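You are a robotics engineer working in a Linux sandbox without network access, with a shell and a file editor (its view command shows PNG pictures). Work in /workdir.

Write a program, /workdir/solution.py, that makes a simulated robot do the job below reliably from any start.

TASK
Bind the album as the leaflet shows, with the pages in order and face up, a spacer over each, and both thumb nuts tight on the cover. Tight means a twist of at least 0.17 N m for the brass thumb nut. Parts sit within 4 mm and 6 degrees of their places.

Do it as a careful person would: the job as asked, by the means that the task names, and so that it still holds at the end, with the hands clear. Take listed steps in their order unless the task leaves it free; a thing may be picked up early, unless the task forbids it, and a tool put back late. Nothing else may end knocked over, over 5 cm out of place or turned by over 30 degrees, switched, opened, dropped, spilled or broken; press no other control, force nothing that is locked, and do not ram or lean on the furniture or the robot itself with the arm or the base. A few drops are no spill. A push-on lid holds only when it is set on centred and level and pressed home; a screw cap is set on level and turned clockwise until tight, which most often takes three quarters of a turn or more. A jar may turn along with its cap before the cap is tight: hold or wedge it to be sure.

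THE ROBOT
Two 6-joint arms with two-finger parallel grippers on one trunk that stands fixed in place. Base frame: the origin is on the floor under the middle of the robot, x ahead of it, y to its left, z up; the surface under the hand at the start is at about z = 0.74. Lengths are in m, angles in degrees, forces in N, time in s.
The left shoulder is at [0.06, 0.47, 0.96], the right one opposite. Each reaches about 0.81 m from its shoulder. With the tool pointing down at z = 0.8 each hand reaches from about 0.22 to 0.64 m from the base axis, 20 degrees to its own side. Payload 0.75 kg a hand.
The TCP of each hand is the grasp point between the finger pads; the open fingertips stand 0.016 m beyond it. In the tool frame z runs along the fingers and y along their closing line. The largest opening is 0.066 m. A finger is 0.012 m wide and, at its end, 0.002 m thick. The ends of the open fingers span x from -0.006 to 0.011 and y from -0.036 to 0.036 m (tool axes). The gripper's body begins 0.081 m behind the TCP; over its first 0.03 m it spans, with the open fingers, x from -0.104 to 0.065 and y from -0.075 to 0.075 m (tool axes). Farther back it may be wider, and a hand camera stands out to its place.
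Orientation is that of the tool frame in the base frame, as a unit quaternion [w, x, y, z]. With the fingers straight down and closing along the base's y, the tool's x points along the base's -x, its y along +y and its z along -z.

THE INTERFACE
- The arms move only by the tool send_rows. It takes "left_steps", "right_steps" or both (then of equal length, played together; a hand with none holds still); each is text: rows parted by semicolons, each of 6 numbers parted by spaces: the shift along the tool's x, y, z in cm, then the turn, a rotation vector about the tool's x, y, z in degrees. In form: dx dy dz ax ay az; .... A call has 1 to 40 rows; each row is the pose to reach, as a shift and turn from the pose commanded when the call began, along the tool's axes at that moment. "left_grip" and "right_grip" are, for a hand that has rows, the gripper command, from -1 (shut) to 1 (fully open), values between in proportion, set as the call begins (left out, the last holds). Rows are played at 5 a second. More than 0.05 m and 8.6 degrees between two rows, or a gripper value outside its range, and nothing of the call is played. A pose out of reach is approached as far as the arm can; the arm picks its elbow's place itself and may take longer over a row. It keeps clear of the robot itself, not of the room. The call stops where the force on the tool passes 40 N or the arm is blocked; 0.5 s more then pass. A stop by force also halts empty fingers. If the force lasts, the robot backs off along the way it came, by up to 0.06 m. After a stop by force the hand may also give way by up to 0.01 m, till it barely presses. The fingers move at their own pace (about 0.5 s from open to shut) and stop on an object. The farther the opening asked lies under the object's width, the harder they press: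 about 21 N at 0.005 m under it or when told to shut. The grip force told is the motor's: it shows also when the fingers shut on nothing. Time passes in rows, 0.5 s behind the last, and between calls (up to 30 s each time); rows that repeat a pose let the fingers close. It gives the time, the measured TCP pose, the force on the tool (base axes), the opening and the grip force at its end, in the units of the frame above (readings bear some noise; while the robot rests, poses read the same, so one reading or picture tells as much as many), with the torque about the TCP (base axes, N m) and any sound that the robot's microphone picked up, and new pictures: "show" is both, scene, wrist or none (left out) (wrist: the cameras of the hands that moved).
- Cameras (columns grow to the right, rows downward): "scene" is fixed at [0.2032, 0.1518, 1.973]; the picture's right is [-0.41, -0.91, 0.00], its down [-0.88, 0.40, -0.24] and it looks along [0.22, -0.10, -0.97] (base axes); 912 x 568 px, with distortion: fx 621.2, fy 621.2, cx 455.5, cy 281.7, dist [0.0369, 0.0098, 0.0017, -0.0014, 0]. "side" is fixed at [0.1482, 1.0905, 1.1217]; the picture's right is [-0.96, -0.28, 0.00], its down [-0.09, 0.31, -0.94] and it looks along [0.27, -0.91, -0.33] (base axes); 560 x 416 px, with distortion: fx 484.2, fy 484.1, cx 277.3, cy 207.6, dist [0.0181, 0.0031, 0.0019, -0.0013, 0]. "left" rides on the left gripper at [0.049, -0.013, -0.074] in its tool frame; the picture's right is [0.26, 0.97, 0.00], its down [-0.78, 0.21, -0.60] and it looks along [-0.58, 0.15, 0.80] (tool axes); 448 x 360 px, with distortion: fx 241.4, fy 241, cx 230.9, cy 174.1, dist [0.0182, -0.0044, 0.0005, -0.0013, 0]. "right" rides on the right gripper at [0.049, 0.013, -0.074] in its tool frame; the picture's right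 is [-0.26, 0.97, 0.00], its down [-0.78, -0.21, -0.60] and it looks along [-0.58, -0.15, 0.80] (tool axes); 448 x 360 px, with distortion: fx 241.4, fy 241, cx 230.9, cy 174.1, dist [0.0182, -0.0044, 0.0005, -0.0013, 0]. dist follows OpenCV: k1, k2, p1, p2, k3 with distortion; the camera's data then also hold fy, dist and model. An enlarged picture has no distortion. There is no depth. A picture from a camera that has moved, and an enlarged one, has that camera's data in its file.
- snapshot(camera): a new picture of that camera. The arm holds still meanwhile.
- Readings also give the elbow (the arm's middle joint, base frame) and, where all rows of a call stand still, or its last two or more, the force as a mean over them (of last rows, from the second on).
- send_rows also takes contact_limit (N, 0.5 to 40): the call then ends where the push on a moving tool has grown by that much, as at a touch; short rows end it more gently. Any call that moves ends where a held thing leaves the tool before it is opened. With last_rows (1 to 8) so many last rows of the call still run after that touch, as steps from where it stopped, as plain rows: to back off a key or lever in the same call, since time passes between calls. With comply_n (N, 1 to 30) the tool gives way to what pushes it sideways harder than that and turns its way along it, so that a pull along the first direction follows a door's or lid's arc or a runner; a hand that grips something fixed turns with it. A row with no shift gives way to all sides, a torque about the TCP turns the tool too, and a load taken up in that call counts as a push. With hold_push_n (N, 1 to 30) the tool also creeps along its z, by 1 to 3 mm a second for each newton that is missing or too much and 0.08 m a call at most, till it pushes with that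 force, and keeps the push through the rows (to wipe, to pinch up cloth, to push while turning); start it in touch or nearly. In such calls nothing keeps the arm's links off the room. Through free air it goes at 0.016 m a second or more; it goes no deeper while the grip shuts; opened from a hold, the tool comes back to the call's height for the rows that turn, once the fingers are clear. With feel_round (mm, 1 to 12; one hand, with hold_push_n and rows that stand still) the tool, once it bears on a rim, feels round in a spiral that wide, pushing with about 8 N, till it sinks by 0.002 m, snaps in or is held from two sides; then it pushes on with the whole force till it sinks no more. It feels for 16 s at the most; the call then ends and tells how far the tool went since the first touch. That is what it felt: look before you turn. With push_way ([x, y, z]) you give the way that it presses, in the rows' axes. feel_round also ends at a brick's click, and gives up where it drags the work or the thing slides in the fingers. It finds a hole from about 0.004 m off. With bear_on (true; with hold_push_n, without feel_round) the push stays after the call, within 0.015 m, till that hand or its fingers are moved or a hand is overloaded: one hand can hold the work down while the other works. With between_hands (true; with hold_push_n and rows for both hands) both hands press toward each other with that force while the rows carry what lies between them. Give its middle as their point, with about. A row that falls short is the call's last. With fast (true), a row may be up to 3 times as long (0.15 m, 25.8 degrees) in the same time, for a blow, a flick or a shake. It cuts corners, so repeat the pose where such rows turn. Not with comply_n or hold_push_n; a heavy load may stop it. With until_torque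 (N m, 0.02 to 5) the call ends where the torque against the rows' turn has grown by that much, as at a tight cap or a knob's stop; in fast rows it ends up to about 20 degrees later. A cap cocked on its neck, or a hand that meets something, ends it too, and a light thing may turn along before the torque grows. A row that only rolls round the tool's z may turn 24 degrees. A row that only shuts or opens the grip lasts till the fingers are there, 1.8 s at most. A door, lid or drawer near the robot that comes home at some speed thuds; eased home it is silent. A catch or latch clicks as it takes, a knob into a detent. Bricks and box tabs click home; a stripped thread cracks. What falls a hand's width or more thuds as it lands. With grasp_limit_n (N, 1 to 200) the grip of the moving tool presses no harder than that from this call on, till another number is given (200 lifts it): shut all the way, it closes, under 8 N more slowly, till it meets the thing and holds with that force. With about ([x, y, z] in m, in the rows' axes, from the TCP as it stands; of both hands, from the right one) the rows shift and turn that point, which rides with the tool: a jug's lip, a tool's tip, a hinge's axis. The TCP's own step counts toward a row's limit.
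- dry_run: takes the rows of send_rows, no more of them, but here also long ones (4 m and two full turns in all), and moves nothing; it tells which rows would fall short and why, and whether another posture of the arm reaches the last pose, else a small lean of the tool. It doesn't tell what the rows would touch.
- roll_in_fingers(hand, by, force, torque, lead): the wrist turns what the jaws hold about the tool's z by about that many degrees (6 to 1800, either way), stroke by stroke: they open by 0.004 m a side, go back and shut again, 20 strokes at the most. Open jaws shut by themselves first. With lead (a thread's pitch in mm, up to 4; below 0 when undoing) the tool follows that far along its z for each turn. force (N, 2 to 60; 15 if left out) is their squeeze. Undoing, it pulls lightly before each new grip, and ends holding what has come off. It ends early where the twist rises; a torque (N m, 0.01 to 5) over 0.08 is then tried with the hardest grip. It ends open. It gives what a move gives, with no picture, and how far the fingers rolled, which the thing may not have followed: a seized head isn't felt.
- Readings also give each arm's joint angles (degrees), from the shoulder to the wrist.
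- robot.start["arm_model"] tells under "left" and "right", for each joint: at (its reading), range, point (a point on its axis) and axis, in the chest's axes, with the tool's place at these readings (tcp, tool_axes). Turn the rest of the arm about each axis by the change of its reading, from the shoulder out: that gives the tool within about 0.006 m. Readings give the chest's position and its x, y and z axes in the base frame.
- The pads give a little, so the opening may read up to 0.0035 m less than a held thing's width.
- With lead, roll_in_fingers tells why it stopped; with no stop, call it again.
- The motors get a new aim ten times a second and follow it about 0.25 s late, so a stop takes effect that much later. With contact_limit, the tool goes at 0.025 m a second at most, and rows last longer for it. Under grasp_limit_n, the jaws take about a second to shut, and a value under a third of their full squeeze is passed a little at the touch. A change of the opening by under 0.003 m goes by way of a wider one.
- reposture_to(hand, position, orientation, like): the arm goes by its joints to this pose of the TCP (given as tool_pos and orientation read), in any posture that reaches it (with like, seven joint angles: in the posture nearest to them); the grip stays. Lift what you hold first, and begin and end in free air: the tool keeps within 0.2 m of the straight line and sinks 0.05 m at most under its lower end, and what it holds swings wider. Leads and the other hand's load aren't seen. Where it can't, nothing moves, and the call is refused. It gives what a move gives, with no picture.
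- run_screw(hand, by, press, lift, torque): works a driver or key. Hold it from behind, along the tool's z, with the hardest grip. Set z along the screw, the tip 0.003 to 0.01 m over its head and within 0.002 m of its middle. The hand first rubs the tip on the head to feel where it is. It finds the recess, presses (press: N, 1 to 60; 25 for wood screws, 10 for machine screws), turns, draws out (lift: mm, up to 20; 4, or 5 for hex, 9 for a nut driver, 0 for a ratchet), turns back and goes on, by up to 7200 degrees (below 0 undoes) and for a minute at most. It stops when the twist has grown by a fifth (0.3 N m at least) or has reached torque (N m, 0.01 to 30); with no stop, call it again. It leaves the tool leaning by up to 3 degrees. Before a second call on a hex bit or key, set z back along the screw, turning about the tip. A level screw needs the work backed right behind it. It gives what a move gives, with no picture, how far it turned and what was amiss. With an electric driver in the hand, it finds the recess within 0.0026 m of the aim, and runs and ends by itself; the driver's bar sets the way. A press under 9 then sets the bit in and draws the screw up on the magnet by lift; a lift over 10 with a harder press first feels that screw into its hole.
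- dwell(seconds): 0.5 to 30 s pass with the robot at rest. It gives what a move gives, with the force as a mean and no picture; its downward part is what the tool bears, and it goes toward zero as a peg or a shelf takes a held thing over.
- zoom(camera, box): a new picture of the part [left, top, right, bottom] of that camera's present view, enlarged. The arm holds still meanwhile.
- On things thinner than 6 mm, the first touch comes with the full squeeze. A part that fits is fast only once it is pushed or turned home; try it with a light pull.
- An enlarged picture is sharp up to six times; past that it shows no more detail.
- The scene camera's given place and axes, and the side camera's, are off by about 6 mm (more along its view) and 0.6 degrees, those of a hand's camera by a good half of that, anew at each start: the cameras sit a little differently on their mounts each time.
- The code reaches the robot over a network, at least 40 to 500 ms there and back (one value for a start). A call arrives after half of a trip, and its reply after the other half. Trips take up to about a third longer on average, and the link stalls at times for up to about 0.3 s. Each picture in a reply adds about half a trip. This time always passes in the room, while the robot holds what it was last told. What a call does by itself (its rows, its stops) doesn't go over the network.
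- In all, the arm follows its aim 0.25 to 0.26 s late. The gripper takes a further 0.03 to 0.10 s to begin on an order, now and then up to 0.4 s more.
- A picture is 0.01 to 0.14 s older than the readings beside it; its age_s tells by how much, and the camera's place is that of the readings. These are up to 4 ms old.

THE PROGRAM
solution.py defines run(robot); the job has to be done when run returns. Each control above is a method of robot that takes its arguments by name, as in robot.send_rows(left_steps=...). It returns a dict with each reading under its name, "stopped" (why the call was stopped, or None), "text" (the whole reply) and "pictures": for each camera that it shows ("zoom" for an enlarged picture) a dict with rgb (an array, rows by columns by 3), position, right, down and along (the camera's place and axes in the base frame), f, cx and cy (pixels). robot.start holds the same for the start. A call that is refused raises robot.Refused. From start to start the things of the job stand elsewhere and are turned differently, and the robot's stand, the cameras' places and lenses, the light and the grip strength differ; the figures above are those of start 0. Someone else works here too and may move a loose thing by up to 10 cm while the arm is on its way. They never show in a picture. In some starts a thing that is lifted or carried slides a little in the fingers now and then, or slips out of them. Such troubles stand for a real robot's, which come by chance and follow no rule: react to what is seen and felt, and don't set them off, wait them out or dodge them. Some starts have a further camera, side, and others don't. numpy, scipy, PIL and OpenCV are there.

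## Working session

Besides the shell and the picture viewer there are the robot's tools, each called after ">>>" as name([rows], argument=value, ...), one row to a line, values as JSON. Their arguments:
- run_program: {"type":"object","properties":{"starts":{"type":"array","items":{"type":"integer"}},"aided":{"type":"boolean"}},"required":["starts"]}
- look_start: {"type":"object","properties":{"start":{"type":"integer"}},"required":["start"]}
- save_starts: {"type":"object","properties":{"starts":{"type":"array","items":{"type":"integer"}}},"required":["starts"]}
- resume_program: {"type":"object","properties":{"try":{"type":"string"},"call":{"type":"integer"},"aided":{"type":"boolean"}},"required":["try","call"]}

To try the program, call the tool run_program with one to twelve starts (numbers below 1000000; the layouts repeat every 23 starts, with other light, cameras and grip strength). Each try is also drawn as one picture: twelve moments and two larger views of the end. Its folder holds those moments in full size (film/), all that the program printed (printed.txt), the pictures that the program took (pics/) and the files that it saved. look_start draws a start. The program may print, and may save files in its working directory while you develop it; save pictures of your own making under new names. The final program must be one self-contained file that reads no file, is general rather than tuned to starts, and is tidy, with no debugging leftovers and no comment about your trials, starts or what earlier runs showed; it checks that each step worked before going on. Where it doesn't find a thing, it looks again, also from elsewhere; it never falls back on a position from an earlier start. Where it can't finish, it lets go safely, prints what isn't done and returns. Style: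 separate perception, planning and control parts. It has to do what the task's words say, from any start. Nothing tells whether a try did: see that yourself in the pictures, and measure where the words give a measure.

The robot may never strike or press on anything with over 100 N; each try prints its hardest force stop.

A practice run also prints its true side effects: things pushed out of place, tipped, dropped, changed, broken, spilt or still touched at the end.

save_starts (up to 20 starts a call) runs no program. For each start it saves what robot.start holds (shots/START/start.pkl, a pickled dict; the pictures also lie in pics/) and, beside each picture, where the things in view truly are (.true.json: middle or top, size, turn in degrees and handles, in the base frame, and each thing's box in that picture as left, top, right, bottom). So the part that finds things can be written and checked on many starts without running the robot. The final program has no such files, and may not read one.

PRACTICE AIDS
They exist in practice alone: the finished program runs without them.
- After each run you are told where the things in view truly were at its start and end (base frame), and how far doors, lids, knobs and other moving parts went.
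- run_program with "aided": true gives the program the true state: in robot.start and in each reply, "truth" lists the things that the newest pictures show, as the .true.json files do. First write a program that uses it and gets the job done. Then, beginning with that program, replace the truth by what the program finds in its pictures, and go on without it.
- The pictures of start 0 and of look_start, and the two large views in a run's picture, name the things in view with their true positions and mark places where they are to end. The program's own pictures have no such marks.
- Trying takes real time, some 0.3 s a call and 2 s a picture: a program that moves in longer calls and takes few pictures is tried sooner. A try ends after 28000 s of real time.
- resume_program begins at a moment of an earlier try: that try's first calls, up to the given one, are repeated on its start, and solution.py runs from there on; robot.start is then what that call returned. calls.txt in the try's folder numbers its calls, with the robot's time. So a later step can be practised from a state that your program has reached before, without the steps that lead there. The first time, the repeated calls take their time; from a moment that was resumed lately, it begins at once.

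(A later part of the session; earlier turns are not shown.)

```bash
cd /workdir/dev; cat src/s4_plan.py
```

```text
# =============================================================================
# Planning: grasps and reach
# =============================================================================

WORKER, WATCHER = "right", "left"
LINKAGES = {side: Linkage(side) for side in (WORKER, WATCHER)}
WIDEST = 66 * MM
OVER_TABLE, OVER_POSTS = 0.04, 0.098
GRIPPER = np.array([[x, y, z] for x in (-0.107, 0.065) for y in (-0.075, 0.075) for z in (-0.097, -0.14)]
                   + [[0, y, 0] for y in (-0.04, 0.04)])
WRIST = np.array([[x, y, -0.097] for x in (-0.045, 0.05) for y in (-0.03, 0.03)]
                 + [[0, -0.075, -0.097], [0, 0.075, -0.097], [-0.06, 0, -0.17]])
BODY_FRONT, BODY_TOP = 0.195, 0.935


class Grasp:
    """A way to hold a part: the hand's pose in the part's frame, before and after the fingers shut."""

    def __init__(self, kind, grip, flip, tilt):
        point, way, self.width = grip
        self.tilt = tilt
        self.opening = min(WIDEST, self.width + (30 if kind is BACK else 18) * MM)
        lift = (0.7 + 5 * abs(np.sin(np.radians(tilt)))) * MM
        centring = shift(x=TIP[0, 3] if kind is NUT else 0)
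        self.reach, self.hold = (shift(*point + lift * UP) @ turn(z=angle - 90 + flip) @ turn(y=tilt) @ DOWN @ centring
                                 for angle in (way, 0 if kind is SPACER else way))
        self.rough = kind is SPACER and (way != 0 or point.any())
        self.cost = (tilt / 20) ** 2 + abs(tilt) / 20
        if kind is SPACER:
            self.cost += abs(way) / 10 + (way / 25) ** 2 + 1.5 * point.any()
        elif kind is not NUT:
            self.cost += 0.5 * abs(np.sin(np.radians(way)))


@functools.cache
def grasps_of(kind):
    return [Grasp(kind, grip, flip, tilt) for grip in kind.grips for flip in (0, 180)
            for tilt in (0, -10, 10, -18, 18, -26, 26, -33, 33, -40)]


def strain(side, hands):
    """How awkward it is to work at hand poses; infinite where they are out of reach."""
    linkage = LINKAGES[side]
    q = linkage.joints(hands)
    slack = np.minimum(linkage.slack(q), linkage.slack(linkage.joints(raised(hands, OVER_POSTS))) + 4) - 6
    cost = (2 / (1 + np.maximum(slack, 0) / 4) + (np.maximum(46 - q[..., 2], 0) / 6) ** 2
            + abs(q[..., 3]) / 60 + abs(q[..., 5]) / 200)
    return np.where(slack > 0, cost, np.inf)


def binding_grasps(kind, album):
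    """The grasps with which the worker can bring a part to its place, and their costs, best first."""
    steepest = {BACK: 40, NUT: 0}.get(kind, 10)
    grasps = [grasp for grasp in grasps_of(kind) if abs(grasp.tilt) <= steepest and not grasp.rough]
    costs = strain(WORKER, raised(album, 0.01) @ np.array([grasp.hold for grasp in grasps]))
    ways = [(cost + 2 * grasp.cost, grasp) for cost, grasp in zip(costs, grasps) if cost < np.inf]
    return sorted(ways, key=lambda way: way[0])


def berth(side):
    """Where a hand waits, out of the scene camera's and the other arm's way."""
    outward = -LINKAGES[side].mirror
    return shift(0.12, 0.78 * outward, 0.97) @ turn(z=80 * outward) @ DOWN


def scan_poses():
    """Hands and their poses for looking over the whole table from above."""
    for (side, linkage), radius, bearing in itertools.product(LINKAGES.items(), (0.32, 0.52), (60, 25, -10)):
        yield side, flat(*linkage.shoulder[:2], bearing * linkage.mirror, TABLE + 0.17) @ shift(radius) @ turn(y=-8) @ DOWN


def watch_pose(album):
    """Where the watching hand holds its camera to see the posts from the spine's side, and the cost."""
    linkage = LINKAGES[WATCHER]
    sight = shift(0, 0, POST_TOP - 0.012)
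    camera = turn(y=90 + 35) @ shift(z=-0.28) @ turn(y=17) @ turn(z=14.85) @ shift(-0.0464, 0.013, 0.0896)
    offsets = np.array([0, -10, 10, -20, 20, -30, 30])
    hands = np.array([album @ sight @ turn(z=angle) @ camera for angle in offsets])
    slack = linkage.slack(linkage.joints(hands)) - 8
    cost = np.where(slack > 0, 2 / (1 + np.maximum(slack, 0) / 4), 100 - slack) + (offsets / 20) ** 2
    return hands[cost.argmin()], cost.min()


# =============================================================================
# Planning: room on the table
# =============================================================================

Move = collections.namedtuple("Move", "thing side grasp pose")


def points_on(thing):
    """Points on the top of a thing, and along the posts of the back."""
    kind = thing.kind
    rim = Outline().loop(kind.body / MM, thing.top / MM, 6).rows[:, :3]
    ornament = kind.outline.rows[kind.outline.rows[:, 2] > kind.thickness + MM, :3]
    posts = [[0, y * MM, z] for y in POSTS for z in np.arange(0.02, POST_TOP + 0.005, 0.008) if kind is BACK]
    return carry(thing.pose, np.r_[rim, ornament, np.reshape(posts, (-1, 3))])


def touches(hand, opening, points, margin=5 * MM):
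    """Whether the gripper comes near any of some points."""
    x, y, z = carry(inverse(hand), points).T
    depth = -z
    fingers = ((depth > -MM) & (depth < 0.1) & (abs(y) < opening / 2 + 3 * MM + np.minimum(0.6 * depth, 0.028) + margin)
               & (x > -6 * MM - 0.37 * np.minimum(depth, 0.062) - margin)
               & (x < 6 * MM + 0.22 * np.minimum(depth, 0.05) + margin))
    body = (depth > 0.088 - margin) & (x > -0.107 - margin) & (x < 0.065 + margin) & (abs(y) < 0.075 + margin)
    return (fingers | body).any()


def gaps_to(polygon, kind, poses):
    """How far a part at each pose stays from a convex polygon."""
    def beyond(convex, points):
        normals, offsets = sides_of(convex)
        return ((points[..., :2] @ normals.T).min(1) - offsets).max(1)

    body = box(*np.c_[kind.body.min(0), kind.body.max(0)].ravel())
    ours = np.c_[body, np.zeros(4), np.ones(4)] @ poses.transpose(0, 2, 1)
    theirs = (polygon - poses[:, None, :2, 3]) @ poses[:, :2, :2]
    return np.maximum(beyond(polygon, ours), beyond(body, theirs))


def spread_out(values, slope):
    """The least sequence over the values that changes by no more than a slope, with a step to spare."""
    index = np.arange(len(values))
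    apart = np.maximum(abs(index - index[:, None]) - 1, 0)
    return np.maximum((np.array(values) - slope * apart).max(1), 0)


class Planner:
    """Chooses what to move next, how and where, among the things on the table."""

    CLEARING, REGRASP, HANDOVER = 9.0, 12.0, 30.0

    def __init__(self, table):
        self.table = table
        self.things, self.album = [], None
        self.mishaps = collections.Counter()
        sites = np.array([flat(table.near + x, y, yaw) for x in np.arange(0.07, 0.24, 0.01)
                          for y in np.arange(-0.25, -0.139, 0.01) for yaw in (-90, -80, -70, -60)])
        reach = length(sites[:, :2, 3] - LINKAGES[WORKER].shoulder[:2])
        costs = ((reach - 0.45) / 0.04) ** 2 + ((sites[:, 1, 3] + 0.21) / 0.04) ** 2 + [watch_pose(s)[1] for s in sites]
        fit = costs < costs.min() + 5
        self.sites, self.site_costs = sites[fit], costs[fit]

    @property
    def standing(self):
        """Everything on the table."""
        return self.things + ([self.album] if self.album else [])

    @property
    def site(self):
        return self.album.pose if self.album else self.sites[self.site_costs.argmin()]

    def leaflet_gap(self, points):
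        """How far some points stay in front of the leaflet, which leans back."""
        return distance_to(self.table.leaflet, points - np.outer(points[:, 2] - TABLE, [0.45, 0, 0])).min()

    def in_the_way(self, hand, grasp, thing, clouds):
        """The things that the gripper meets at a pose, or None if it meets what cannot be moved."""
        wrist = carry(hand, WRIST)
        other_post = [[0, -grasp.hold[1, 3], z] for z in np.arange(0.02, POST_TOP + 0.005, 0.008)]
        if (self.leaflet_gap(carry(hand, GRIPPER)) < 8 * MM
                or ((wrist[:, 0] < BODY_FRONT) & (wrist[:, 2] < BODY_TOP)).any()
                or thing.kind is BACK and touches(grasp.hold, grasp.opening, other_post)):
            return None
        return [other for other, points in clouds.items() if other is not thing and touches(hand, grasp.opening, points)]

    def ways_to_pick(self, side, thing, ways, fixed):
        """Of some grasps with costs, those with which an arm can take a thing: (cost, grasp, things in the way)."""
        clouds = {other: points_on(other) for other in self.standing if length(other.middle - thing.middle) < 0.3}
        hands = thing.pose @ np.reshape([grasp.reach for _, grasp in ways], (-1, 4, 4))
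        found = []
        for (cost, grasp), hand, effort in zip(ways, hands, strain(side, hands)):
            others = self.in_the_way(hand, grasp, thing, clouds) if effort < np.inf else None
            if others is not None and not any(other in fixed for other in others):
                found.append((cost + effort + 3 * self.mishaps[grasp] + self.CLEARING * len(others), grasp, others))
        return sorted(found, key=lambda way: way[0])

    def spots(self, kind):
        """Poses all over the near part of the table."""
        xs = self.table.near + np.arange(0.03, 0.42, 0.015)
        ys = np.arange(self.table.right + 0.03, self.table.left - 0.03, 0.02)
        turns = np.array([turn(z=yaw) @ shift(*-kind.middle) for yaw in range(0, 360, 30 if kind is NUT else 15)])
        return (np.array([shift(x, y, TABLE) for x in xs for y in ys])[:, None] @ turns).reshape(-1, 4, 4)

    def outlook(self, kind, poses, soon):
        """How much work is left for a part that lies at each pose; unless wanted soon, it leaves the middle free."""
        middles = poses[:, :2, :3] @ kind.middle + poses[:, :2, 3]
        outward = middles - LINKAGES[WORKER].shoulder[:2]
        cost = self.HANDOVER + 20 * length(outward)
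        near = length(outward) < 0.7
        stretched = poses[near]
        stretched[:, :2, 3] += 0.012 * unit(outward[near])
        plain = [(self.REGRASP + grasp.cost, grasp) for grasp in grasps_of(kind)
                 if grasp.tilt in (0, -18, 18) and not grasp.rough]
        for ways in (binding_grasps(kind, self.site), plain):
            for extra, grasp in ways[::len(ways) // 16 + 1]:
                cost[near] = np.minimum(cost[near], extra + strain(WORKER, stretched @ grasp.hold))
        return cost + (0 if soon else 5) * ((abs(middles[:, 1]) < 0.16) & (middles[:, 0] < 0.52))

    def best_hop(self, thing, poses, costs, fixed, may_clear):
        """The cheapest pick and place to one of some poses, and the things to clear away first."""
        kind = thing.kind
        room = (30 if kind is NUT else 20) * MM
        corners = np.c_[kind.body, 0 * kind.body[:, 0], 1 + 0 * kind.body[:, 0]] @ poses.transpose(0, 2, 1)
        free = self.table.holds(corners, 0.025 if kind in (NUT, SPACER) else 0.004).all(1)
        for polygon in [self.table.leaflet] + [other.footprint for other in fixed]:
            free &= gaps_to(polygon, kind, poses) > room + 15 * MM
        poses, costs = poses[free], costs[free]
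        others = [other for other in self.things if other is not thing and other not in fixed]
        gaps = np.reshape([gaps_to(other.footprint, kind, poses) - room - (10 * MM if other.kind is NUT else 0)
                           for other in others], (len(others), len(poses))).T
        costs = (costs + length(poses[:, :2, 3] - thing.pose[:2, 3])
                 + np.where(gaps < 0, self.CLEARING if may_clear else np.inf, np.exp(-abs(gaps) / 0.015)).sum(1))
        options = []
        for side, linkage in LINKAGES.items():
            reach = length(poses[:, :2, :3] @ kind.middle + poses[:, :2, 3] - linkage.shoulder[:2])
            rough_costs = costs + 60 * np.maximum(reach - 0.56, 0)
            spots = np.argsort(rough_costs)[:2500]
            spots = spots[rough_costs[spots] < np.inf]
            ways = [(grasp.cost, grasp) for grasp in grasps_of(kind)]
            for cost, grasp, met in self.ways_to_pick(side, thing, ways, fixed if may_clear else self.standing)[:24]:
                totals = cost + costs[spots] + strain(side, poses[spots] @ grasp.hold)
                options += [(totals[i], side, grasp, spots[i], met) for i in np.argsort(totals)[:20] if totals[i] < np.inf]
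        clouds = {other: points_on(other) for other in self.standing}
        for _, side, grasp, spot, met in sorted(options, key=lambda option: option[0]):
            cleared = met + [other for other, gap in zip(others, gaps[spot]) if gap < 0 and other not in met]
            met = self.in_the_way(poses[spot] @ grasp.hold, grasp, thing, clouds)
            if met is not None and all(other in cleared for other in met):
                return Move(thing, side, grasp, poses[spot]), cleared
        return None, []

    def first_move(self, thing, poses=None, costs=None, fixed=(), depth=0):
        """The first move on a thing's way to a better pose: its own, or that of a thing in the way."""
        if poses is None:
            poses = self.spots(thing.kind)
            costs = self.outlook(thing.kind, poses, soon=depth == 0)
        fixed = list(fixed) + ([self.album] if self.album else [])
        for _ in range(4):
            move, others = self.best_hop(thing, poses, costs, fixed, may_clear=depth < 2)
            if not others:
                return move
            kept = fixed + [thing, Thing(thing.kind, move.pose)]
            moves = [self.first_move(other, fixed=kept, depth=depth + 1) for other in others]
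            if all(moves):
                return moves[0]
            fixed += [other for other, move in zip(others, moves) if move is None]
        return None

    def direct_move(self, kind):
        """The pick, with no pose to place at, that takes a part of a kind straight to the posts, if there is one."""
        ways = [(cost, Move(thing, WORKER, grasp, None)) for thing in self.things if thing.kind is kind is not BACK
                for cost, grasp, _ in self.ways_to_pick(WORKER, thing, binding_grasps(kind, self.site), self.standing)]
        return min(ways, key=lambda way: way[0])[1] if ways else None

    def next_move(self, kind):
        """The next move on the way of the back to its site, or of another kind to the posts."""
        things = sorted((thing for thing in self.things if thing.kind is kind),
                        key=lambda thing: length(thing.middle - LINKAGES[WORKER].shoulder))
        to_site = (self.first_move(thing, self.sites, self.site_costs) for thing in things if kind is BACK)
        for move in itertools.chain([self.direct_move(kind)], to_site, map(self.first_move, things)):
            if move:
                return move
        raise Trouble(f"no {kind.name} can be reached")

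    def is_site(self, move):
        return move.thing.kind is BACK and (self.sites == move.pose).all((1, 2)).any()

    def route(self, side, start, goal, load=None):
        """Hand poses from one pose to another: low over the table, clear of the posts and the leaflet.

        load holds the corners of a held part, in the hand's frame.
        """
        shape = GRIPPER if load is None else np.r_[GRIPPER, load]
        height = OVER_POSTS if load is None else OVER_TABLE + 0.1 * length(load).max()

        def lowest(pose):
            return carry(pose, shape)[:, 2].min() - TABLE

        def lift(pose):
            points = carry(pose, shape)
            low = points[points[:, 2] < TABLE + OVER_POSTS, :2]
            tall = [thing for thing in self.standing if thing.kind is BACK and not thing.held]
            near = len(low) and any(gaps_to(np.r_[low, low + MM], BACK, thing.pose[None]) < 0.04 for thing in tall)
            return OVER_POSTS - lowest(pose) if near else 0.0

        poses = LINKAGES[side].swing(*(raised(pose, max(0.0, height - lowest(pose))) for pose in (start, goal)))
        pulls = spread_out([0.025 - self.leaflet_gap(carry(pose, shape)) for pose in poses], 0.02)
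        drawn_back = [shift(x=-pull) @ pose for pull, pose in zip(pulls, poses)]
        lifts = spread_out([lift(pose) for pose in drawn_back], 0.025)
        return [raised(poses[0], lifts[0]), *map(raised, drawn_back, lifts), raised(poses[-1], lifts[-1]), goal]
```

```bash
cd /workdir/dev; cat src/s5_arm.py src/s6_job.py
```

```text
# =============================================================================
# Control: one arm
# =============================================================================

class Stopped(Trouble):
    """A call ended before its last row."""


class Arm:
    """Moves one hand to true poses, against sag, friction and reading errors."""

    def __init__(self, robot, side):
        self.robot, self.side = robot, side
        self.linkage = LINKAGES[side]
        self.reply = robot.start
        self.command = self.reading
        self.error = np.zeros(6)
        self.errors = []
        self.trim = np.zeros(6)
        self.mount = (shift(*-place_of(TIP)) @ shift(0.049, 0.013 * self.linkage.mirror, -0.0736)
                      @ turn(z=90 + 14.85 * self.linkage.mirror) @ turn(x=-36.65))

    def read(self, name):
        return self.reply[f"{self.side}_{name}"]

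    @property
    def reading(self):
        w, x, y, z = self.read("orientation")
        pose = shift(*self.read("tool_pos"))
        pose[:3, :3] = Rotation.from_quat([x, y, z, w]).as_matrix()
        return pose @ TIP

    @property
    def q(self):
        return self.linkage.joints(self.reading)

    @property
    def pose(self):
        """Where the hand truly is, as far as known."""
        return displaced(self.reading, self.error)

    def joints_at(self, pose):
        """The joint readings at a true pose."""
        return self.linkage.joints(displaced(pose, -self.error))

    def expect_error(self, pose):
        """The reading error to expect at a pose, from the nearest postures seen."""
        if not self.errors:
            return np.zeros(6)
        postures, errors = map(np.array, zip(*self.errors))
        distance = length((postures - self.linkage.joints(pose)) * [1, 1, 1, 1, 1, 0.15])
        weight = np.linspace(1, 2, len(errors)) / (distance + 3) ** 4
        return weight @ errors / (weight.sum() + 1 / 60 ** 4)

    def send(self, commands, grip=None, **options):
        """Plays a list of commanded poses."""
        if "show" in options:
            commands = commands + commands[-1:]
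        if grip is not None:
            options[f"{self.side}_grip"] = float(np.clip(2 * grip / WIDEST - 1, -1, 1))
        for first in range(0, len(commands), 40):
            batch = commands[first:first + 40]
            steps = [TIP @ inverse(self.command) @ pose @ inverse(TIP) for pose in batch]
            rows = [np.r_[100 * place_of(step), turn_of(step)] for step in steps]
            text = "; ".join(" ".join(f"{value:.4f}" for value in row) for row in rows)
            self.reply = self.robot.send_rows(**{f"{self.side}_steps": text}, **options)
            self.command = batch[-1]
            if self.reply["stopped"]:
                say("stopped", self.side, self.reply["stopped"])  # DEV
                self.command = self.aim_for(self.pose, self.q)
                raise Stopped(f"the {self.side} arm was {self.reply['stopped']}")

    def aim_for(self, pose, start):
        """The command that brings the joints from start to rest at a true pose."""
        q = self.joints_at(pose)
        least, most = self.linkage.play(q)
        way = np.clip((q - start) / 0.25, -1, 1)
        return self.linkage.hand(q - (least + most) / 2 + way * (most - least) / 2)

    @staticmethod
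    def line(start, end, step):
        change = offset(start, end)
        rows = int(max(length(change[:3]) / step, length(change[3:]) / 8.3)) + 1
        return [displaced(start, change * (row + 1) / rows) for row in range(rows)]

    def move(self, *poses, step=0.03, far=False, **options):
        """Goes through true poses on straight lines; if far, the reading error changes on the way."""
        commands, q = [self.command], self.q
        for pose in poses:
            if far:
                self.error = self.expect_error(pose)
            commands += self.line(commands[-1], self.aim_for(pose, q), step)
            q = self.joints_at(pose)
        self.send(commands[1:], **options)
        if "out of reach" in self.reply["text"]: say("reach", self.side, [l for l in self.reply["text"].split("\n") if "out of reach" in l][0][-110:])  # DEV
        if length(place_of(self.reading) - place_of(self.command)) > 0.035:
            raise Trouble(f"the {self.side} arm fell short")

    def aim_from_above(self, pose):
        """Joint angles at a true pose, the aims that bring them there while sinking, and a run-up to these."""
        q, below = self.joints_at(pose), self.joints_at(raised(pose, -0.01))
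        least, most = self.linkage.play(q)
        way = np.where((below - q) * [0, 1, 1, 0, 1, 0] < 0, -1, 1)
        aim = q - np.where(way > 0, least, most) + self.trim
        return q, aim, aim - way * (most - least + 0.5)

    def settle(self, pose, learning=0.4, **options):
        """Sinks to a true pose, each joint always coming from the same side, and learns from the miss."""
        q, aim, run_up = self.aim_from_above(pose)
        command, run_up = self.linkage.hand(aim), raised(self.linkage.hand(run_up), 3 * MM)
        self.send(self.line(self.command, run_up, 0.02) + [run_up] + self.line(run_up, command, 0.005) + [command],
                  **options)
        self.trim = np.clip(self.trim + learning * np.clip(q - self.q, -1, 1), -2, 2)

    def line_up(self, pose, points, tolerance):
        """Settles until some points, given at the pose, lie well over their places."""
        for attempt in range(12):
            self.settle(pose)
            miss = carry(self.pose @ inverse(pose), points) - points
            say("  settle", np.round(miss * 1e3, 2).tolist())  # DEV
            if length(miss * [1, 1, 0.3]).max() < tolerance * (1 + attempt / 12):
                break

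    def sink(self, start, end, step=0.004):
        """Goes on from one true pose to a lower one, with the joints loaded as they are."""
        aim = self.linkage.joints(self.command) + self.aim_from_above(end)[1] - self.aim_from_above(start)[1]
        commands = self.line(self.command, self.linkage.hand(aim), step)
        self.send(commands + commands[-1:])

    def bear_down(self, force):
        """Presses on what the hand holds or touches; a force of 0 eases off."""
        aim = self.linkage.joints(self.aim_for(self.pose, self.q)) + self.linkage.lead_for(self.q, force)
        commands = self.line(self.command, self.linkage.hand(aim), 0.015)
        self.send(commands + commands[-1:])

    def roll(self, end, step, **options):
        """Turns the last joint alone to an angle; tells whether a rising torque ended that."""
        angle = end - self.q[5]
        angles = np.linspace(0, angle, int(abs(angle) / step) + 2)[1:]
        try:
            self.send([rolled(self.command, part) for part in angles], **options)
        except Stopped as stop:
            if "torque" not in str(stop):
                raise
            return True
        return False

    def reposture(self, pose):
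        """Goes to a pose by the joints; this also tells the commanded pose anew."""
        tool = pose @ inverse(TIP)
        x, y, z, w = Rotation.from_matrix(tool[:3, :3]).as_quat()
        self.reply = self.robot.reposture_to(hand=self.side, position=place_of(tool).tolist(),
                                             orientation=[float(v) for v in (w, x, y, z)])
        self.command = pose
        self.error = self.expect_error(pose)

    def set_grip(self, opening, rows=3):
        self.send([self.command] * rows, grip=opening)

    def view(self, box=None):
        """The hand camera's newest view, or a part of it enlarged, with the fingers masked."""
        picture = self.robot.zoom(camera=self.side, box=box)["pictures"]["zoom"] if box else self.reply["pictures"][self.side]
        view = View(picture, self.pose @ self.mount)
        for side in (1, -1):
            view.hide(carry(self.pose, finger_corners(self.read("opening"), side)))
        return view

    def take_bearings(self):
        """Corrects the hand's turn and height by the mat's grid in the newest picture; gives the view."""
        view = self.view()
        camera = pose_from_grid(view)
        if camera is not None:
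            self.error = offset(self.reading, camera @ inverse(self.mount)) * [0, 0, 1, 1, 1, 1]
            self.errors.append((self.q, self.error))
            view.pose, view.levelled = self.pose @ self.mount, True
        return view


# =============================================================================
# Control: handling parts on the table
# =============================================================================

class Bench:
    """Both arms, the table and the loose parts on it."""

    def __init__(self, robot):
        self.robot = robot
        self.arms = {side: Arm(robot, side) for side in LINKAGES}
        self.drifts = {side: [] for side in LINKAGES}
        self.loose, self.ghosts = list(KIT), []
        self.scene = self.planner = self.move = None
        self.mapped = False
        self.count = 0

    @property
    def album(self):
        return self.planner.album

    def set_up(self):
        """Calibrates the hand cameras against the wall and maps the table."""
        for arm in self.arms.values():
            for pitch in (80, 95, 65):
                arm.reposture(shift(0.40, arm.linkage.shoulder[1], 1.15) @ turn(y=-pitch) @ DOWN)
                picture = self.robot.zoom(camera=arm.side, box=[110, 55, 350, 248])["pictures"]["zoom"]
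                mount, share = camera_mount(View(picture, arm.mount), arm.read("opening"))
                say("mount", arm.side, "%.2f" % share, mmdeg(offset(arm.mount, mount)))  # DEV
                if share > 0.8:
                    arm.mount = mount
                    break
            arm.reposture(berth(arm.side))
        view = View(self.robot.snapshot(camera="scene")["pictures"]["scene"])
        camera = pose_from_grid(view)
        self.scene = view.pose = view.pose if camera is None else camera
        self.planner = Planner(Table(view))
        say("table", camera is not None, np.round([self.planner.table.near, self.planner.table.left, self.planner.table.right, self.planner.table.leaflet[:, 0].min()], 3))  # DEV
        self.map_things(view)

    def park(self, *sides):
        for side in sides or self.arms:
            if length(place_of(self.arms[side].pose) - place_of(berth(side))) > 0.06:
                self.travel(self.arms[side], berth(side), grip=WIDEST)

    def map_things(self, view=None):
        """Finds the loose parts with the scene camera; those that it misses stay on the map until a hand does too."""
        if view is None:
            self.park()
            view = View(self.robot.snapshot(camera="scene")["pictures"]["scene"], self.scene)
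        known = [self.album] if self.album else []
        if known:
            self.map_album(view)
        things = survey(view, self.planner.table, self.loose, known, self.ghosts)
        for old in self.planner.things:
            if old.kind in self.missing(things) and all(overlap(old, new) < 0.2 for new in things):
                things.append(old)
        self.planner.things, self.mapped = things, True
        say("map", len(things), "of", len(self.loose), [(t.kind.name, round(t.score, 2)) for t in things if t.score < 0.62])  # DEV
        note("map", view=view, things=[(t.kind.name, t.pose, t.score) for t in things])  # DEV

    def map_album(self, view):
        """Follows the album, by its uppermost broad part, if that has clearly moved."""
        album = self.album
        count = max(index for index, kind in enumerate(KIT[:self.count + 1]) if kind is not SPACER)
        kind, level = KIT[count], level_of(count) - KIT[count].thickness
        yaws = yaw_of(album.pose) + np.arange(-75, 76, 5)
        match = search(view, kind, album.middle, (0.16, 0.16), yaws, z=TABLE + level)[0]
        pose = fit_outline(view, kind.outline, match.pose, LYING, (2, 1.5, 1))[0]
        pose = shift(*self.drift(WORKER)) @ flat(*pose[:2, 3], yaw_of(pose))
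        change = offset(album.pose, pose)
        say("map album %.2f" % match.score, mmdeg(change))  # DEV
        if match.score > 0.6 and (length(change[:2]) > 0.015 or abs(change[5]) > 7):
            self.planner.album = Thing(BACK, pose)
            self.album.top = album.top

    def drift(self, side):
        """How far an arm's positions lie from the scene camera's."""
        return np.median(self.drifts[side] or [(0, 0)], axis=0)

    def missing(self, things):
        """The kinds of the loose parts that are not among some things."""
        return list((collections.Counter(self.loose) - collections.Counter(t.kind for t in things)).elements())

    def scan(self):
        """Looks for missing parts with the hand cameras, from places all over the table."""
        planner = self.planner
        for side, hand in scan_poses():
            if not self.missing(planner.things):
                break
            self.park(*(other for other in self.arms if other != side))
            self.travel(self.arms[side], hand, grip=WIDEST, show="wrist")
            view = self.arms[side].take_bearings()
            centre = place_of(hand) + 0.12 * unit((place_of(hand) - view.eye) * [1, 1, 0])
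            planner.things += survey(view, planner.table, self.missing(planner.things), planner.standing,
                                     region=(centre, (0.24, 0.24)))
            say("scan", side, [k.name for k in self.missing(planner.things)])  # DEV
            note("scan", view=view)  # DEV

    def travel(self, arm, goal, load=None, **options):
        arm.move(*self.planner.route(arm.side, arm.pose, goal, load), step=0.045, far=True, **options)

    def carry_to(self, goal, **options):
        """Travels with the held thing."""
        thing, side, grasp, _ = self.move
        body = np.c_[thing.kind.body, np.zeros(len(thing.kind.body))]
        self.travel(self.arms[side], goal, carry(inverse(grasp.hold), body), **options)
        if not self.holds(self.arms[side], grasp):
            raise Trouble(f"the {thing.kind.name} slipped out")

    def look(self, arm, thing, spread):
        """Places a thing anew from the hand camera's newest picture; gives how far it lay from the map's pose."""
        view = arm.take_bearings()
        pose, quality = spot(view, thing, spread)
        say("look", arm.side, thing.kind.name, "grid", view.levelled, "quality %.2f" % quality, "moved", mmdeg(offset(thing.pose, pose)), "err", mmdeg(arm.error)[2:])  # DEV
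        note("look", view=view, kind=thing.kind.name, pose=pose, before=thing.pose, q=arm.q, error=arm.error, side=arm.side)  # DEV
        if quality < 1.15:
            self.planner.things.remove(thing)
            self.ghosts.append(thing)
            raise Trouble(f"the {thing.kind.name} is not where it was")
        change = offset(thing.pose, pose)
        thing.pose = pose
        return change

    def pick(self, move):
        """Takes a thing, guided by the hand's camera. Gives its hold, or None if the thing calls for a new plan."""
        thing, side, grasp, goal = move
        arm = self.arms[side]
        if side == WATCHER:
            self.park(WORKER)
        elif goal is not None or thing.middle[1] > -0.24:
            self.park(WATCHER)
        self.planner.mishaps[grasp] += 1
        for height, spread in zip((0.11, 0.06) if thing.kind is BACK else (0.08, 0.03), (0.03, 0.008)):
            hover = thing.pose @ grasp.reach @ shift(z=-height)
            if spread > 0.01:
                self.travel(arm, hover, grip=WIDEST, show="wrist")
            else:
                arm.move(hover, show="wrist")
            change = self.look(arm, thing, spread)
            if (length(change[:3]) > spread or length(change[3:]) > 8
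                    or arm.linkage.slack(arm.joints_at(thing.pose @ grasp.reach)) < 1):
                return None
            if spread > 0.01 and thing.score:
                self.drifts[side].append(change[:2])
        hand = thing.pose @ grasp.reach
        arm.move(hand @ shift(z=-0.016), grip=grasp.opening)
        arm.move(hand, step=0.006)
        say("grasp off", mmdeg(offset(hand, arm.pose)))  # DEV
        self.mapped = False
        arm.set_grip(0.0, rows=4)
        say("closed", arm.read("opening"), arm.read("finger_force"), "off", mmdeg(offset(hand, arm.pose)))  # DEV
        if not self.holds(arm, grasp):
            raise Trouble(f"the fingers missed the {thing.kind.name}")
        self.planner.mishaps[grasp] -= 1
        self.move, thing.held = move, True
        return inverse(thing.pose) @ arm.pose

    @staticmethod
    def holds(arm, grasp):
        return (1.5 * MM if grasp.width < 10 * MM else 16 * MM) < arm.read("opening") < grasp.width + 5 * MM

    def let_go(self):
        thing, side, grasp, _ = self.move
        self.move, thing.held = None, False
        self.arms[side].set_grip(grasp.opening)

    def place(self, pose):
        """Carries the held thing to a pose on the table and lets go."""
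        thing, side, grasp, _ = self.move
        arm, hand = self.arms[side], pose @ grasp.hold
        self.carry_to(raised(hand, 0.02))
        arm.move(raised(hand, -1.5 * MM), step=0.006)
        say("placed", arm.read("opening"), mmdeg(offset(hand, arm.pose)))  # DEV
        thing.pose, thing.score = pose, 0.0
        self.let_go()
        arm.move(raised(hand, 0.03))

    def fetch(self, kind):
        """Moves things until the back lies at its site, or the worker holds another kind ready for the posts."""
        for _ in range(16):
            if kind in self.missing(self.planner.things) and not any(t.kind is kind for t in self.planner.things):
                self.map_things()
                self.scan()
            move = self.planner.next_move(kind) if self.mapped else self.planner.direct_move(kind)
            if move is None:
                self.map_things()
                continue
            say("move", move.thing.kind.name, move.side, "tilt", move.grasp.tilt, "rough" * int(move.grasp.rough), np.round(move.thing.middle[:2], 3), "->", None if move.pose is None else (np.round(move.pose[:2, 3], 3), round(yaw_of(move.pose))))  # DEV
            hold = self.pick(move)
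            if hold is None:
                continue
            if move.pose is None:
                return hold
            self.place(shift(*self.drift(move.side)) @ move.pose)
            if self.planner.is_site(move):
                return hold
        raise Trouble(f"the {kind.name} cannot be brought within reach")

    def use_up(self, thing):
        """Takes a thing off the list of loose parts."""
        if thing in self.planner.things:
            self.planner.things.remove(thing)
        self.loose.remove(thing.kind)

    def set_out_back(self):
        """Brings the back to where both arms can work on it."""
        if self.missing(self.planner.things):
            self.scan()
        self.fetch(BACK)
        self.planner.album = next(thing for thing in self.planner.things if thing.kind is BACK)
        self.use_up(self.album)

    def stand_down(self):
        """Puts back what is held, opens the hands and takes them out of the way."""
        for side, arm in sorted(self.arms.items(), key=lambda item: item[0] != (self.move.side if self.move else WORKER)):
            if self.move and self.holds(arm, self.move.grasp):
                with contextlib.suppress(Trouble):
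                    self.place(self.move.thing.pose)
            if self.move:
                self.let_go()
            if arm.read("opening") < 40 * MM:
                arm.set_grip(44 * MM)
            self.park(side)
            arm.reposture(berth(side))
        self.mapped = False

    def recover(self):
        """Clears the hands away after a step has failed, and sees how things lie."""
        self.stand_down()
        if self.planner:
            self.map_things()
```

```bash
cd /workdir/dev; cat src/s7_bind.py src/s8_nuts.py src/s9_main.py devlog.py x8.py x10.py
```

```text
# =============================================================================
# Control: binding
# =============================================================================

class Watch:
    """The watcher at its post, which tells where a part is on or over the posts."""

    def __init__(self, bench):
        self.bench, self.arm = bench, bench.arms[WATCHER]
        self.watched = self.album = self.between = self.wide = self.fix = self.post = None

    def take_post(self):
        """Brings the camera to the posts, unless it is there, and finds them."""
        if self.watched is not self.bench.album:
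            self.watched, self.between, self.post = self.bench.album, None, None
            self.album = shift(*self.bench.drift(WATCHER) - self.bench.drift(WORKER)) @ self.watched.pose
        for _ in range(3):
            hand = watch_pose(self.album)[0]
            miss = offset(hand, self.arm.pose)
            if self.post is self.arm.command and length(miss[:3]) < 0.015 and length(miss[3:]) < 3:
                break
            self.bench.travel(self.arm, hand, grip=WIDEST, show="wrist")
            self.wide = self.arm.take_bearings()
            self.post = self.arm.command
            self.fix = self.wide.pose @ inverse(View(self.arm.reply["pictures"][WATCHER]).pose)
            before = self.album  # DEV
            self.find_album(self.wide, 20 * MM)
            say("post", self.wide.levelled, mmdeg(self.arm.error)[2:], mmdeg(offset(before, self.album)))  # DEV
            note("post", view=self.wide, album=self.album, count=self.bench.count)  # DEV

    def find_album(self, view, reach):
        """Measures the album and passes its pose on to the worker."""
        count = self.bench.count
        pose, share = sight_album(view, self.album, count, reach)
        if share < 0.6:
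            say("album share %.2f" % share)  # DEV
            pose, share = best_of([(pose, share)] + [sight_album(view, self.album @ turn(z=yaw), count, 40 * MM)
                                                     for yaw in (0, -6, 6, -12, 12)])
        self.share = share  # DEV
        if share < 0.45:
            note("lost", view=view, album=self.album, count=count)  # DEV
            self.post = None
            raise Trouble("the album is not where it was")
        self.album = pose
        if self.between is None:
            self.between = self.bench.album.pose[:2, 3] - pose[:2, 3]
        self.bench.album.pose = flat(*pose[:2, 3] + self.between, yaw_of(pose))

    def shift_album(self, by):
        """Corrects where the worker takes the album to be."""
        self.between += by
        self.bench.album.pose = shift(*by) @ self.bench.album.pose

    def close_up(self):
        corners = self.wide.project(carry(self.album, [[-0.016, 0, 0], [0.14, 0, POST_TOP + 0.01]]))
        middle, half = corners.mean(0), (np.ptp(corners[:, 1]) / 2 + 5) * np.array([1.245, 1])
        box = [int(value) for value in np.r_[middle - half, middle + half].clip(0, np.tile(self.wide.size, 2))]
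        view = View(self.bench.robot.zoom(camera=WATCHER, box=box)["pictures"]["zoom"])
        self.wide.pose = view.pose = self.fix @ view.pose
        view.levelled = self.wide.levelled
        return view

    def locate(self, kind, guess, reach, held=True):
        """The pose of a part in the album's frame, and the share of its outline that fits."""
        view = self.close_up()
        before = self.album  # DEV
        pose, share = sight_part(view, kind, self.album @ guess, reach, held)
        view.blocks.append(block(kind, pose, 1))
        note("sight", view=view, kind=kind.name, part=pose, before=before, guess=guess, count=self.bench.count, reading=self.bench.arms[WORKER].reading, held=held, blocks=view.blocks)  # DEV
        self.find_album(view, 3 * MM)
        say("sight", kind.name, "share %.2f %.2f" % (share, self.share), "rel", np.round(offset(np.eye(4), inverse(self.album) @ pose) * [1e3, 1e3, 1e3, 1, 1, 1], 1), "surprise", mmdeg(offset(guess, inverse(self.album) @ pose)), "album", mmdeg(offset(before, self.album))[[0, 1, 2, 5]])  # DEV
        return inverse(self.album) @ pose, share


class Binder:
    """Threads pages, spacers and the cover on the posts."""

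    HOVER, PLUNGE = 2.5 * MM, 8 * MM
    HOLES = np.array([[0, y * MM, 0] for y in POSTS])

    def __init__(self, bench):
        self.bench, self.arm = bench, bench.arms[WORKER]
        self.watch = Watch(bench)
        self.hold = self.offered = None

    @property
    def album(self):
        return self.bench.album.pose

    @property
    def top(self):
        return level_of(self.bench.count)

    @property
    def held(self):
        """The held part's pose in the album's frame."""
        return inverse(self.album) @ self.arm.pose @ inverse(self.hold)

    def hand_for(self, pose):
        return self.album @ pose @ self.hold

    def assume(self, pose):
        self.hold = inverse(self.album @ pose) @ self.arm.pose

    def measure(self, kind, reach):
        """Has the watcher tell where the held part is."""
        pose, share = self.watch.locate(kind, self.held, reach)
        if share < 0.5:
            raise Trouble(f"the {kind.name} is not in the hand as it should be")
        self.assume(pose)
        return pose

    def offer(self, kind):
        """Brings a part over the posts and into the watcher's sight."""
        self.hold = self.bench.fetch(kind)
        self.offered = self.bench.move.thing
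        options = {"show": "wrist"} if kind is SPACER else {}
        self.bench.carry_to(self.hand_for(shift(z=POST_TOP + 0.014)), **options)
        if options:
            self.arm.take_bearings()
        self.watch.take_post()
        expected = self.held
        pose = self.measure(kind, 10 * MM)
        self.watch.shift_album(-0.7 * offset(self.album @ expected, self.album @ pose)[:2])
        self.assume(pose)

    def thread(self, kind):
        """Gets both holes onto the posts."""
        for x, y in ((0, 0), (0, 0), (-0.8, 0), (0.8, 0), (0, 0.7), (0, -0.7), (-1.5, 0), (1.5, 0)):
            self.arm.settle(self.hand_for(shift(z=POST_TOP + 6 * MM)), 0.8)
            self.measure(kind, 3 * MM)
            goal = shift(x * MM, y * MM, POST_TOP + self.HOVER)
            self.arm.line_up(self.hand_for(goal), carry(self.album @ goal, self.HOLES), 0.42 * MM)
            self.arm.sink(self.hand_for(goal), self.hand_for(raised(goal, -self.PLUNGE)), 0.002)
            holes = carry(self.measure(kind, 4 * MM), self.HOLES)
            if holes[:, 2].max() < POST_TOP - 2 * MM and length((holes - self.HOLES)[:, :2]).max() < 3 * MM:
                return
        raise Trouble(f"the {kind.name} does not go on the posts")

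    def lower(self, kind):
        """Slides the threaded part down, lets go of it there and rises."""
        with contextlib.suppress(Trouble):
            self.arm.sink(self.arm.pose, self.hand_for(shift(z=self.top + 2 * MM)), 0.008)
            self.measure(kind, 4 * MM)
            self.arm.sink(self.arm.pose, self.hand_for(shift(z=self.top - 0.5 * MM)))
        self.bench.let_go()
        self.arm.move(raised(self.arm.pose, TABLE + OVER_POSTS - self.arm.pose[2, 3]))

    def is_seated(self, kind):
        """Whether the part lies on the stack with the posts through its holes."""
        self.watch.take_post()
        seat = shift(z=self.top)
        for _ in range(2):
            pose, share = self.watch.locate(kind, seat, 3 * MM, held=False)
            if share > 0.6 and length(carry(pose, self.HOLES) - carry(seat, self.HOLES)).max() < 3.2 * MM:
                return True
        return False

    def add(self, kind):
        """Puts the next part on the stack, unless an earlier attempt has left it there."""
        if not (self.offered and self.is_seated(kind)):
            self.offered = None
            self.offer(kind)
            self.thread(kind)
            self.lower(kind)
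            if not self.is_seated(kind):
                raise Trouble(f"the {kind.name} does not lie on the stack")
        self.bench.use_up(self.offered)
        self.bench.count, self.offered = self.bench.count + 1, None
        self.bench.album.top = self.top


class Fastener:
    """Runs the thumb nuts down the posts and tightens them, guided by the worker's own camera."""

    CLOSE_UP = [90, 30, 370, 255]
    HOVER, PLUNGE, HIGH = 2.5 * MM, 8 * MM, 38 * MM
    STARTED, SEATED, PITCH = POST_TOP - 4 * MM, level_of(len(STACK)), 0.8 * MM
    OPEN, STROKE = 50 * MM, 150
    PRESS, SNUG, TIGHT = 12.0, 0.12, 0.24
    GRIP = Grasp(NUT, ((0, 0, 5.3 * MM), 90, 24 * MM), 180, 0).hold

    def __init__(self, bench):
        self.bench, self.arm = bench, bench.arms[WORKER]
        self.hold = None
        self.play = np.eye(4)
        self.begun = set()

    def post(self, y):
        """The frame at the foot of a post."""
        return self.bench.album.pose @ shift(y=y * MM) @ self.play

    def find_cover(self, view, anew=False):
        """Takes the album's pose from that of its cover."""
        lift = shift(z=self.SEATED - COVER.thickness)
        pose, share = sight_cover(view, self.bench.album.pose @ lift, anew)
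        say("cover share %.2f" % share, mmdeg(offset(self.bench.album.pose @ lift, pose)))  # DEV
        note("cover", view=view, pose=pose, guess=self.bench.album.pose @ lift)  # DEV
        if share < 0.45:
            raise Trouble("the album is not where it was")
        self.bench.album.pose = flat(*pose[:2, 3], yaw_of(pose), pose[2, 3] - lift[2, 3])

    def come_over(self, y):
        """Takes the hand high over a post, with its camera over the cover, and finds the album."""
        self.bench.park(WATCHER)
        self.play = np.eye(4)
        hover = self.post(y) @ shift(z=POST_TOP + self.HIGH) @ self.hold
        if self.bench.move:
            self.bench.carry_to(hover, show="wrist")
        else:
            self.bench.travel(self.arm, hover, grip=self.OPEN, show="wrist")
        self.find_cover(self.arm.take_bearings(), anew=True)

    def measure(self, y, with_post=False):
        """Finds the held nut and the album in a close-up; gives the nut's pose at the post."""
        view = self.arm.view(self.CLOSE_UP)
        nut, share = sight_nut(view, self.arm.pose @ inverse(self.hold), 4 * MM, 1.5 * MM)
        say("held nut share %.2f" % share, mmdeg(offset(self.arm.pose @ inverse(self.hold), nut)))  # DEV
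        note("nut", view=view, pose=nut)  # DEV
        if share < 0.4:
            raise Trouble("the nut is not in the hand as it should be")
        self.hold = inverse(nut) @ self.arm.pose
        view.hide(carry(nut, [[*corner, z] for corner in 1.08 * NUT.body for z in (0, NUT.thickness)]))
        self.find_cover(view)
        if with_post:
            foot = self.bench.album.pose @ shift(y=y * MM)
            pose, share = sight_post(view, foot)
            say("post share %.2f" % share, np.round(place_of(inverse(foot) @ pose) * 1e3, 2))  # DEV
            if share < 0.5:
                raise Trouble("the post is not where it should be")
            self.play = shift(*place_of(inverse(foot) @ pose)[:2])
        say("nut rel", np.round(offset(np.eye(4), inverse(self.post(y)) @ nut) * [1e3, 1e3, 1e3, 1, 1, 1], 2))  # DEV
        return inverse(self.post(y)) @ nut

    def start_nut(self, y):
        """Sets a nut on a post and gives it its first turn."""
        hold = self.bench.fetch(NUT)
        thing = self.bench.move.thing
        self.hold = turn(z=-np.degrees(np.arctan2(hold[1, 0], hold[0, 0]))) @ hold
        self.come_over(y)
        self.arm.settle(self.post(y) @ shift(z=POST_TOP + self.HIGH) @ self.hold, 0.8)
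        self.measure(y, with_post=True)
        for dx, dy in ((0, 0), (0, 0), (0.9, 0), (-0.9, 0), (0, 0.9), (0, -0.9)):
            self.arm.settle(self.post(y) @ shift(z=POST_TOP + 6 * MM) @ self.hold, 0.8)
            self.measure(y)
            nut = self.post(y) @ shift(dx * MM, dy * MM, POST_TOP + self.HOVER)
            self.arm.line_up(nut @ self.hold, place_of(nut)[None], 0.45 * MM)
            self.arm.sink(nut @ self.hold, raised(nut, -self.PLUNGE) @ self.hold, 0.002)
            say("plunged", mmdeg(offset(self.post(y), self.arm.pose @ inverse(self.hold))))  # DEV
            place = place_of(self.measure(y))
            if place[2] < (POST_TOP + self.STARTED) / 2 and length(place[:2]) < 2 * MM:
                break
        else:
            raise Trouble("the nut does not go on its post")
        self.begun.add(y)
        self.bench.use_up(thing)
        try:
            self.stroke(self.STROKE, 23, self.SNUG, 0.7 * self.PRESS)
        finally:
            self.bench.let_go()

    def stroke(self, end, step, torque, press):
        """Turns the gripped nut while pressing the album to the table; tells whether the torque rose."""
        z0 = self.arm.pose[2, 3]  # DEV
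        self.arm.bear_down(press)
        force = self.arm.read("force")  # DEV
        start = self.arm.q[5]  # DEV
        z1 = self.arm.pose[2, 3]  # DEV
        stopped = self.arm.roll(end, step, until_torque=torque)
        say("stroke", torque, stopped, "%.0f" % (self.arm.q[5] - start), force, self.arm.read("opening"), self.arm.read("moment"), "z %.1f %.1f %.1f" % ((z0 - TABLE) / MM, (z1 - z0) / MM, (self.arm.pose[2, 3] - z0) / MM), self.arm.read("force")[2])  # DEV
        if not stopped:
            self.arm.bear_down(0.0)
        return stopped and self.arm.read("opening") > 18 * MM

    def find_nut(self, y):
        """Goes with open fingers to the nut on a post; gives its pose, or None if it is not there."""
        self.hold = self.GRIP
        self.come_over(y)
        guess = self.post(y) @ shift(z=(self.STARTED + self.SEATED) / 2)
        self.arm.settle(raised(guess, 0.018) @ self.GRIP, 0.8)
        view = self.arm.view(self.CLOSE_UP)
        nut, share = sight_nut(view, guess, 4 * MM, 2 * MM)
        say("find nut share %.2f" % share, mmdeg(offset(self.post(y), nut)))  # DEV
        note("nut", view=view, pose=nut)  # DEV
        return nut if share > 0.5 else None

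    def take_hold(self, nut):
        """Turns the open hand back, centres it on a nut and grips; gives the nut's pose."""
        self.arm.roll(-self.STROKE, 23, grip=self.OPEN, show="wrist")
        for _ in range(3):
            view = self.arm.view()
            seen, share = sight_nut(view, nut, 5 * MM, 0.5 * MM)
            say("regrip share %.2f" % share, mmdeg(offset(nut, seen))[:3])  # DEV
            note("nut", view=view, pose=seen)  # DEV
            if share < 0.6:
                raise Trouble("the nut is not on its post")
            self.bench.album.pose = shift(*offset(nut, seen)[:2]) @ self.bench.album.pose
            nut = flat(*seen[:2, 3], np.degrees(np.arctan2(*self.arm.pose[1::-1, 0])), nut[2, 3])
            miss = offset(nut @ self.GRIP, self.arm.pose)
            say("  miss", mmdeg(miss))  # DEV
            if length(miss[:2]) < 1.1 * MM and abs(miss[2]) < 1.2 * MM and length(miss[3:]) < 1.3:
                break
            self.arm.settle(nut @ self.GRIP, 0.6, show="wrist")
        self.arm.move(self.arm.pose, grip=32 * MM)
        self.arm.set_grip(0.0)
        say("gripped", self.arm.read("opening"))  # DEV
        if not 18 * MM < self.arm.read("opening") < 26 * MM:
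            raise Trouble("the fingers missed the nut")
        return nut

    def drive(self, nut, snug=False):
        """Runs a nut down in quick strokes until it is snug, then slowly until it is tight."""
        seat = self.bench.album.pose[2, 3] + self.SEATED
        for _ in range(16):
            nut = self.take_hold(nut)
            start, height = self.arm.q[5], self.arm.pose[2, 3]
            if snug:
                stopped = self.stroke(start + 64, 4, self.TIGHT, self.PRESS)
            else:
                stopped = self.stroke(self.STROKE, 23, self.SNUG, self.PRESS)
            advance = self.arm.q[5] - start
            hand = self.arm.pose
            self.arm.move(hand, hand, raised(hand, height - hand[2, 3]), grip=self.OPEN)
            if snug and stopped:
                return
            snug = stopped
            nut = raised(nut, -np.clip(advance / 360 * self.PITCH, 0, max(nut[2, 3] - seat, 0)))
        raise Trouble("the nut does not get tight")

    def fasten(self, y):
        """Puts a nut on a post, unless it is there, and makes it tight."""
        nut = self.find_nut(y) if y in self.begun else None
        if nut is None:
            if y in self.begun:
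                self.begun.remove(y)
                self.bench.loose.append(NUT)
            self.start_nut(y)
            nut = self.post(y) @ shift(z=self.STARTED - self.PITCH / 2)
        self.drive(nut)

    def check(self, y):
        """Sees that a nut sits on the cover, and tries it once more."""
        nut = self.find_nut(y)
        if nut is None or (inverse(self.post(y)) @ nut)[2, 3] > self.SEATED + 2.5 * MM:
            raise Trouble("the nut does not sit on the cover")
        self.drive(self.post(y) @ shift(z=self.SEATED), snug=True)


# =============================================================================
# The job
# =============================================================================

def steps_of(bench):
    binder, fastener = Binder(bench), Fastener(bench)
    return ([("mapping the table", bench.set_up), ("setting out the back", bench.set_out_back)]
            + [(f"threading the {kind.name}", functools.partial(binder.add, kind)) for kind in STACK]
            + [("fastening a nut", functools.partial(fastener.fasten, y)) for y in POSTS]
            + [("checking a nut", functools.partial(fastener.check, y)) for y in POSTS])


def work(bench, steps):
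    """Takes the steps in order, each in several attempts; gives the names of those that are not done."""
    troubles = (Trouble, bench.robot.Refused, ValueError, cv2.error)

    def insist(action):
        for _ in range(3):
            with contextlib.suppress(*troubles):
                return action()
            say("stand down failed")  # DEV

    for index, (name, step) in enumerate(steps):
        checkpoint(name, (bench, steps[index:]))  # DEV
        for _ in range(6):
            try:
                step()
                break
            except troubles as trouble:
                print(f"While {name}: {trouble}")
                say("TROUBLE", name, trouble, "" if isinstance(trouble, Trouble) else traceback.format_exc())  # DEV
                insist(bench.recover)
        else:
            return [name for name, _ in steps[index:]]
    insist(bench.stand_down)
    return []


def run(robot):
    bench = Bench(robot)
    undone = work(bench, steps_of(bench))
    print("Not done: " + ", ".join(undone) if undone else "The album is bound.")


import pickle, traceback, time
LOG = []
TEXT = []
def note(tag, **kw):
    for k, v in list(kw.items()):
        if isinstance(v, View):
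            kw[k] = dict(rgb=v.rgb.astype(np.uint8), f=v.focal[0], fy=v.focal[1], cx=v.centre[0], cy=v.centre[1], dist=v.dist, pose=v.pose.copy(), hidden=np.packbits(v.hidden))
    LOG.append((tag, kw))
def say(*a):
    TEXT.append('[%d] ' % CALLS[0] + ' '.join(str(x) for x in a))
def mmdeg(o):
    return np.round(np.asarray(o) * [1e3, 1e3, 1e3, 1, 1, 1][:len(o)], 1)
CALLS = [0]
class Counted:
    def __init__(self, robot): self._r = robot; self.start = robot.start; self.Refused = robot.Refused
    def __getattr__(self, name):
        f = getattr(self._r, name)
        def call(**kw):
            r = f(**kw); CALLS[0] += 1
            LOG.append(('call', dict(name=name, kw=kw, reply={k: v for k, v in r.items() if k not in ('pictures',)})))
            return r
        return call
def save_log():
    pickle.dump(LOG, open('log.pkl', 'wb'))
    open('say.txt', 'w').write('\n'.join(TEXT) + '\n')
np.set_printoptions(suppress=True, linewidth=200)
import io, sys as _sys
def _freeze(o):
    if isinstance(o, Kind): return ('Kind', o.name)
    if isinstance(o, Counted): return ('robot',)
    if isinstance(o, type) and globals().get(o.__name__) is o: return ('class', o.__name__)
def checkpoint(tag, state):
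    f = io.BytesIO(); p = pickle.Pickler(f); p.persistent_id = _freeze; p.dump(state)
    STATES[CALLS[0]] = f.getvalue(); say('CHECKPOINT', tag)
STATES = {}
def restore(folder, call, robot):
    def thaw(i):
        return robot if i[0] == 'robot' else globals()[i[1]] if i[0] == 'class' else {k.name: k for k in KIT}[i[1]]
    u = pickle.Unpickler(io.BytesIO(pickle.load(open(f'/workdir/runs/{folder}/states.pkl', 'rb'))[call])); u.persistent_load = thaw
    CALLS[0] = call
    return u.load()
_save = save_log
def save_log():
    _save(); pickle.dump(STATES, open('states.pkl', 'wb'))


def run(robot):
    robot = Counted(robot); t0 = time.time()
    try:
        bench = Bench(robot)
        undone = work(bench, steps_of(bench))
        print("Not done: " + ", ".join(undone) if undone else "The album is bound.")
    except Exception:
        say(traceback.format_exc()); print(traceback.format_exc()[-600:])
    say('real', time.time() - t0)
    save_log()


def run(robot):
    robot = Counted(robot); t0 = time.time()
    try:
        bench, steps = restore('035_start0', 341, robot)
        bench.count = 11
        undone = work(bench, steps)
        print("Not done: " + ", ".join(undone) if undone else "The album is bound.")
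    except Exception:
        say(traceback.format_exc()); print(traceback.format_exc()[-600:])
    say('real', time.time() - t0)
    save_log()
```

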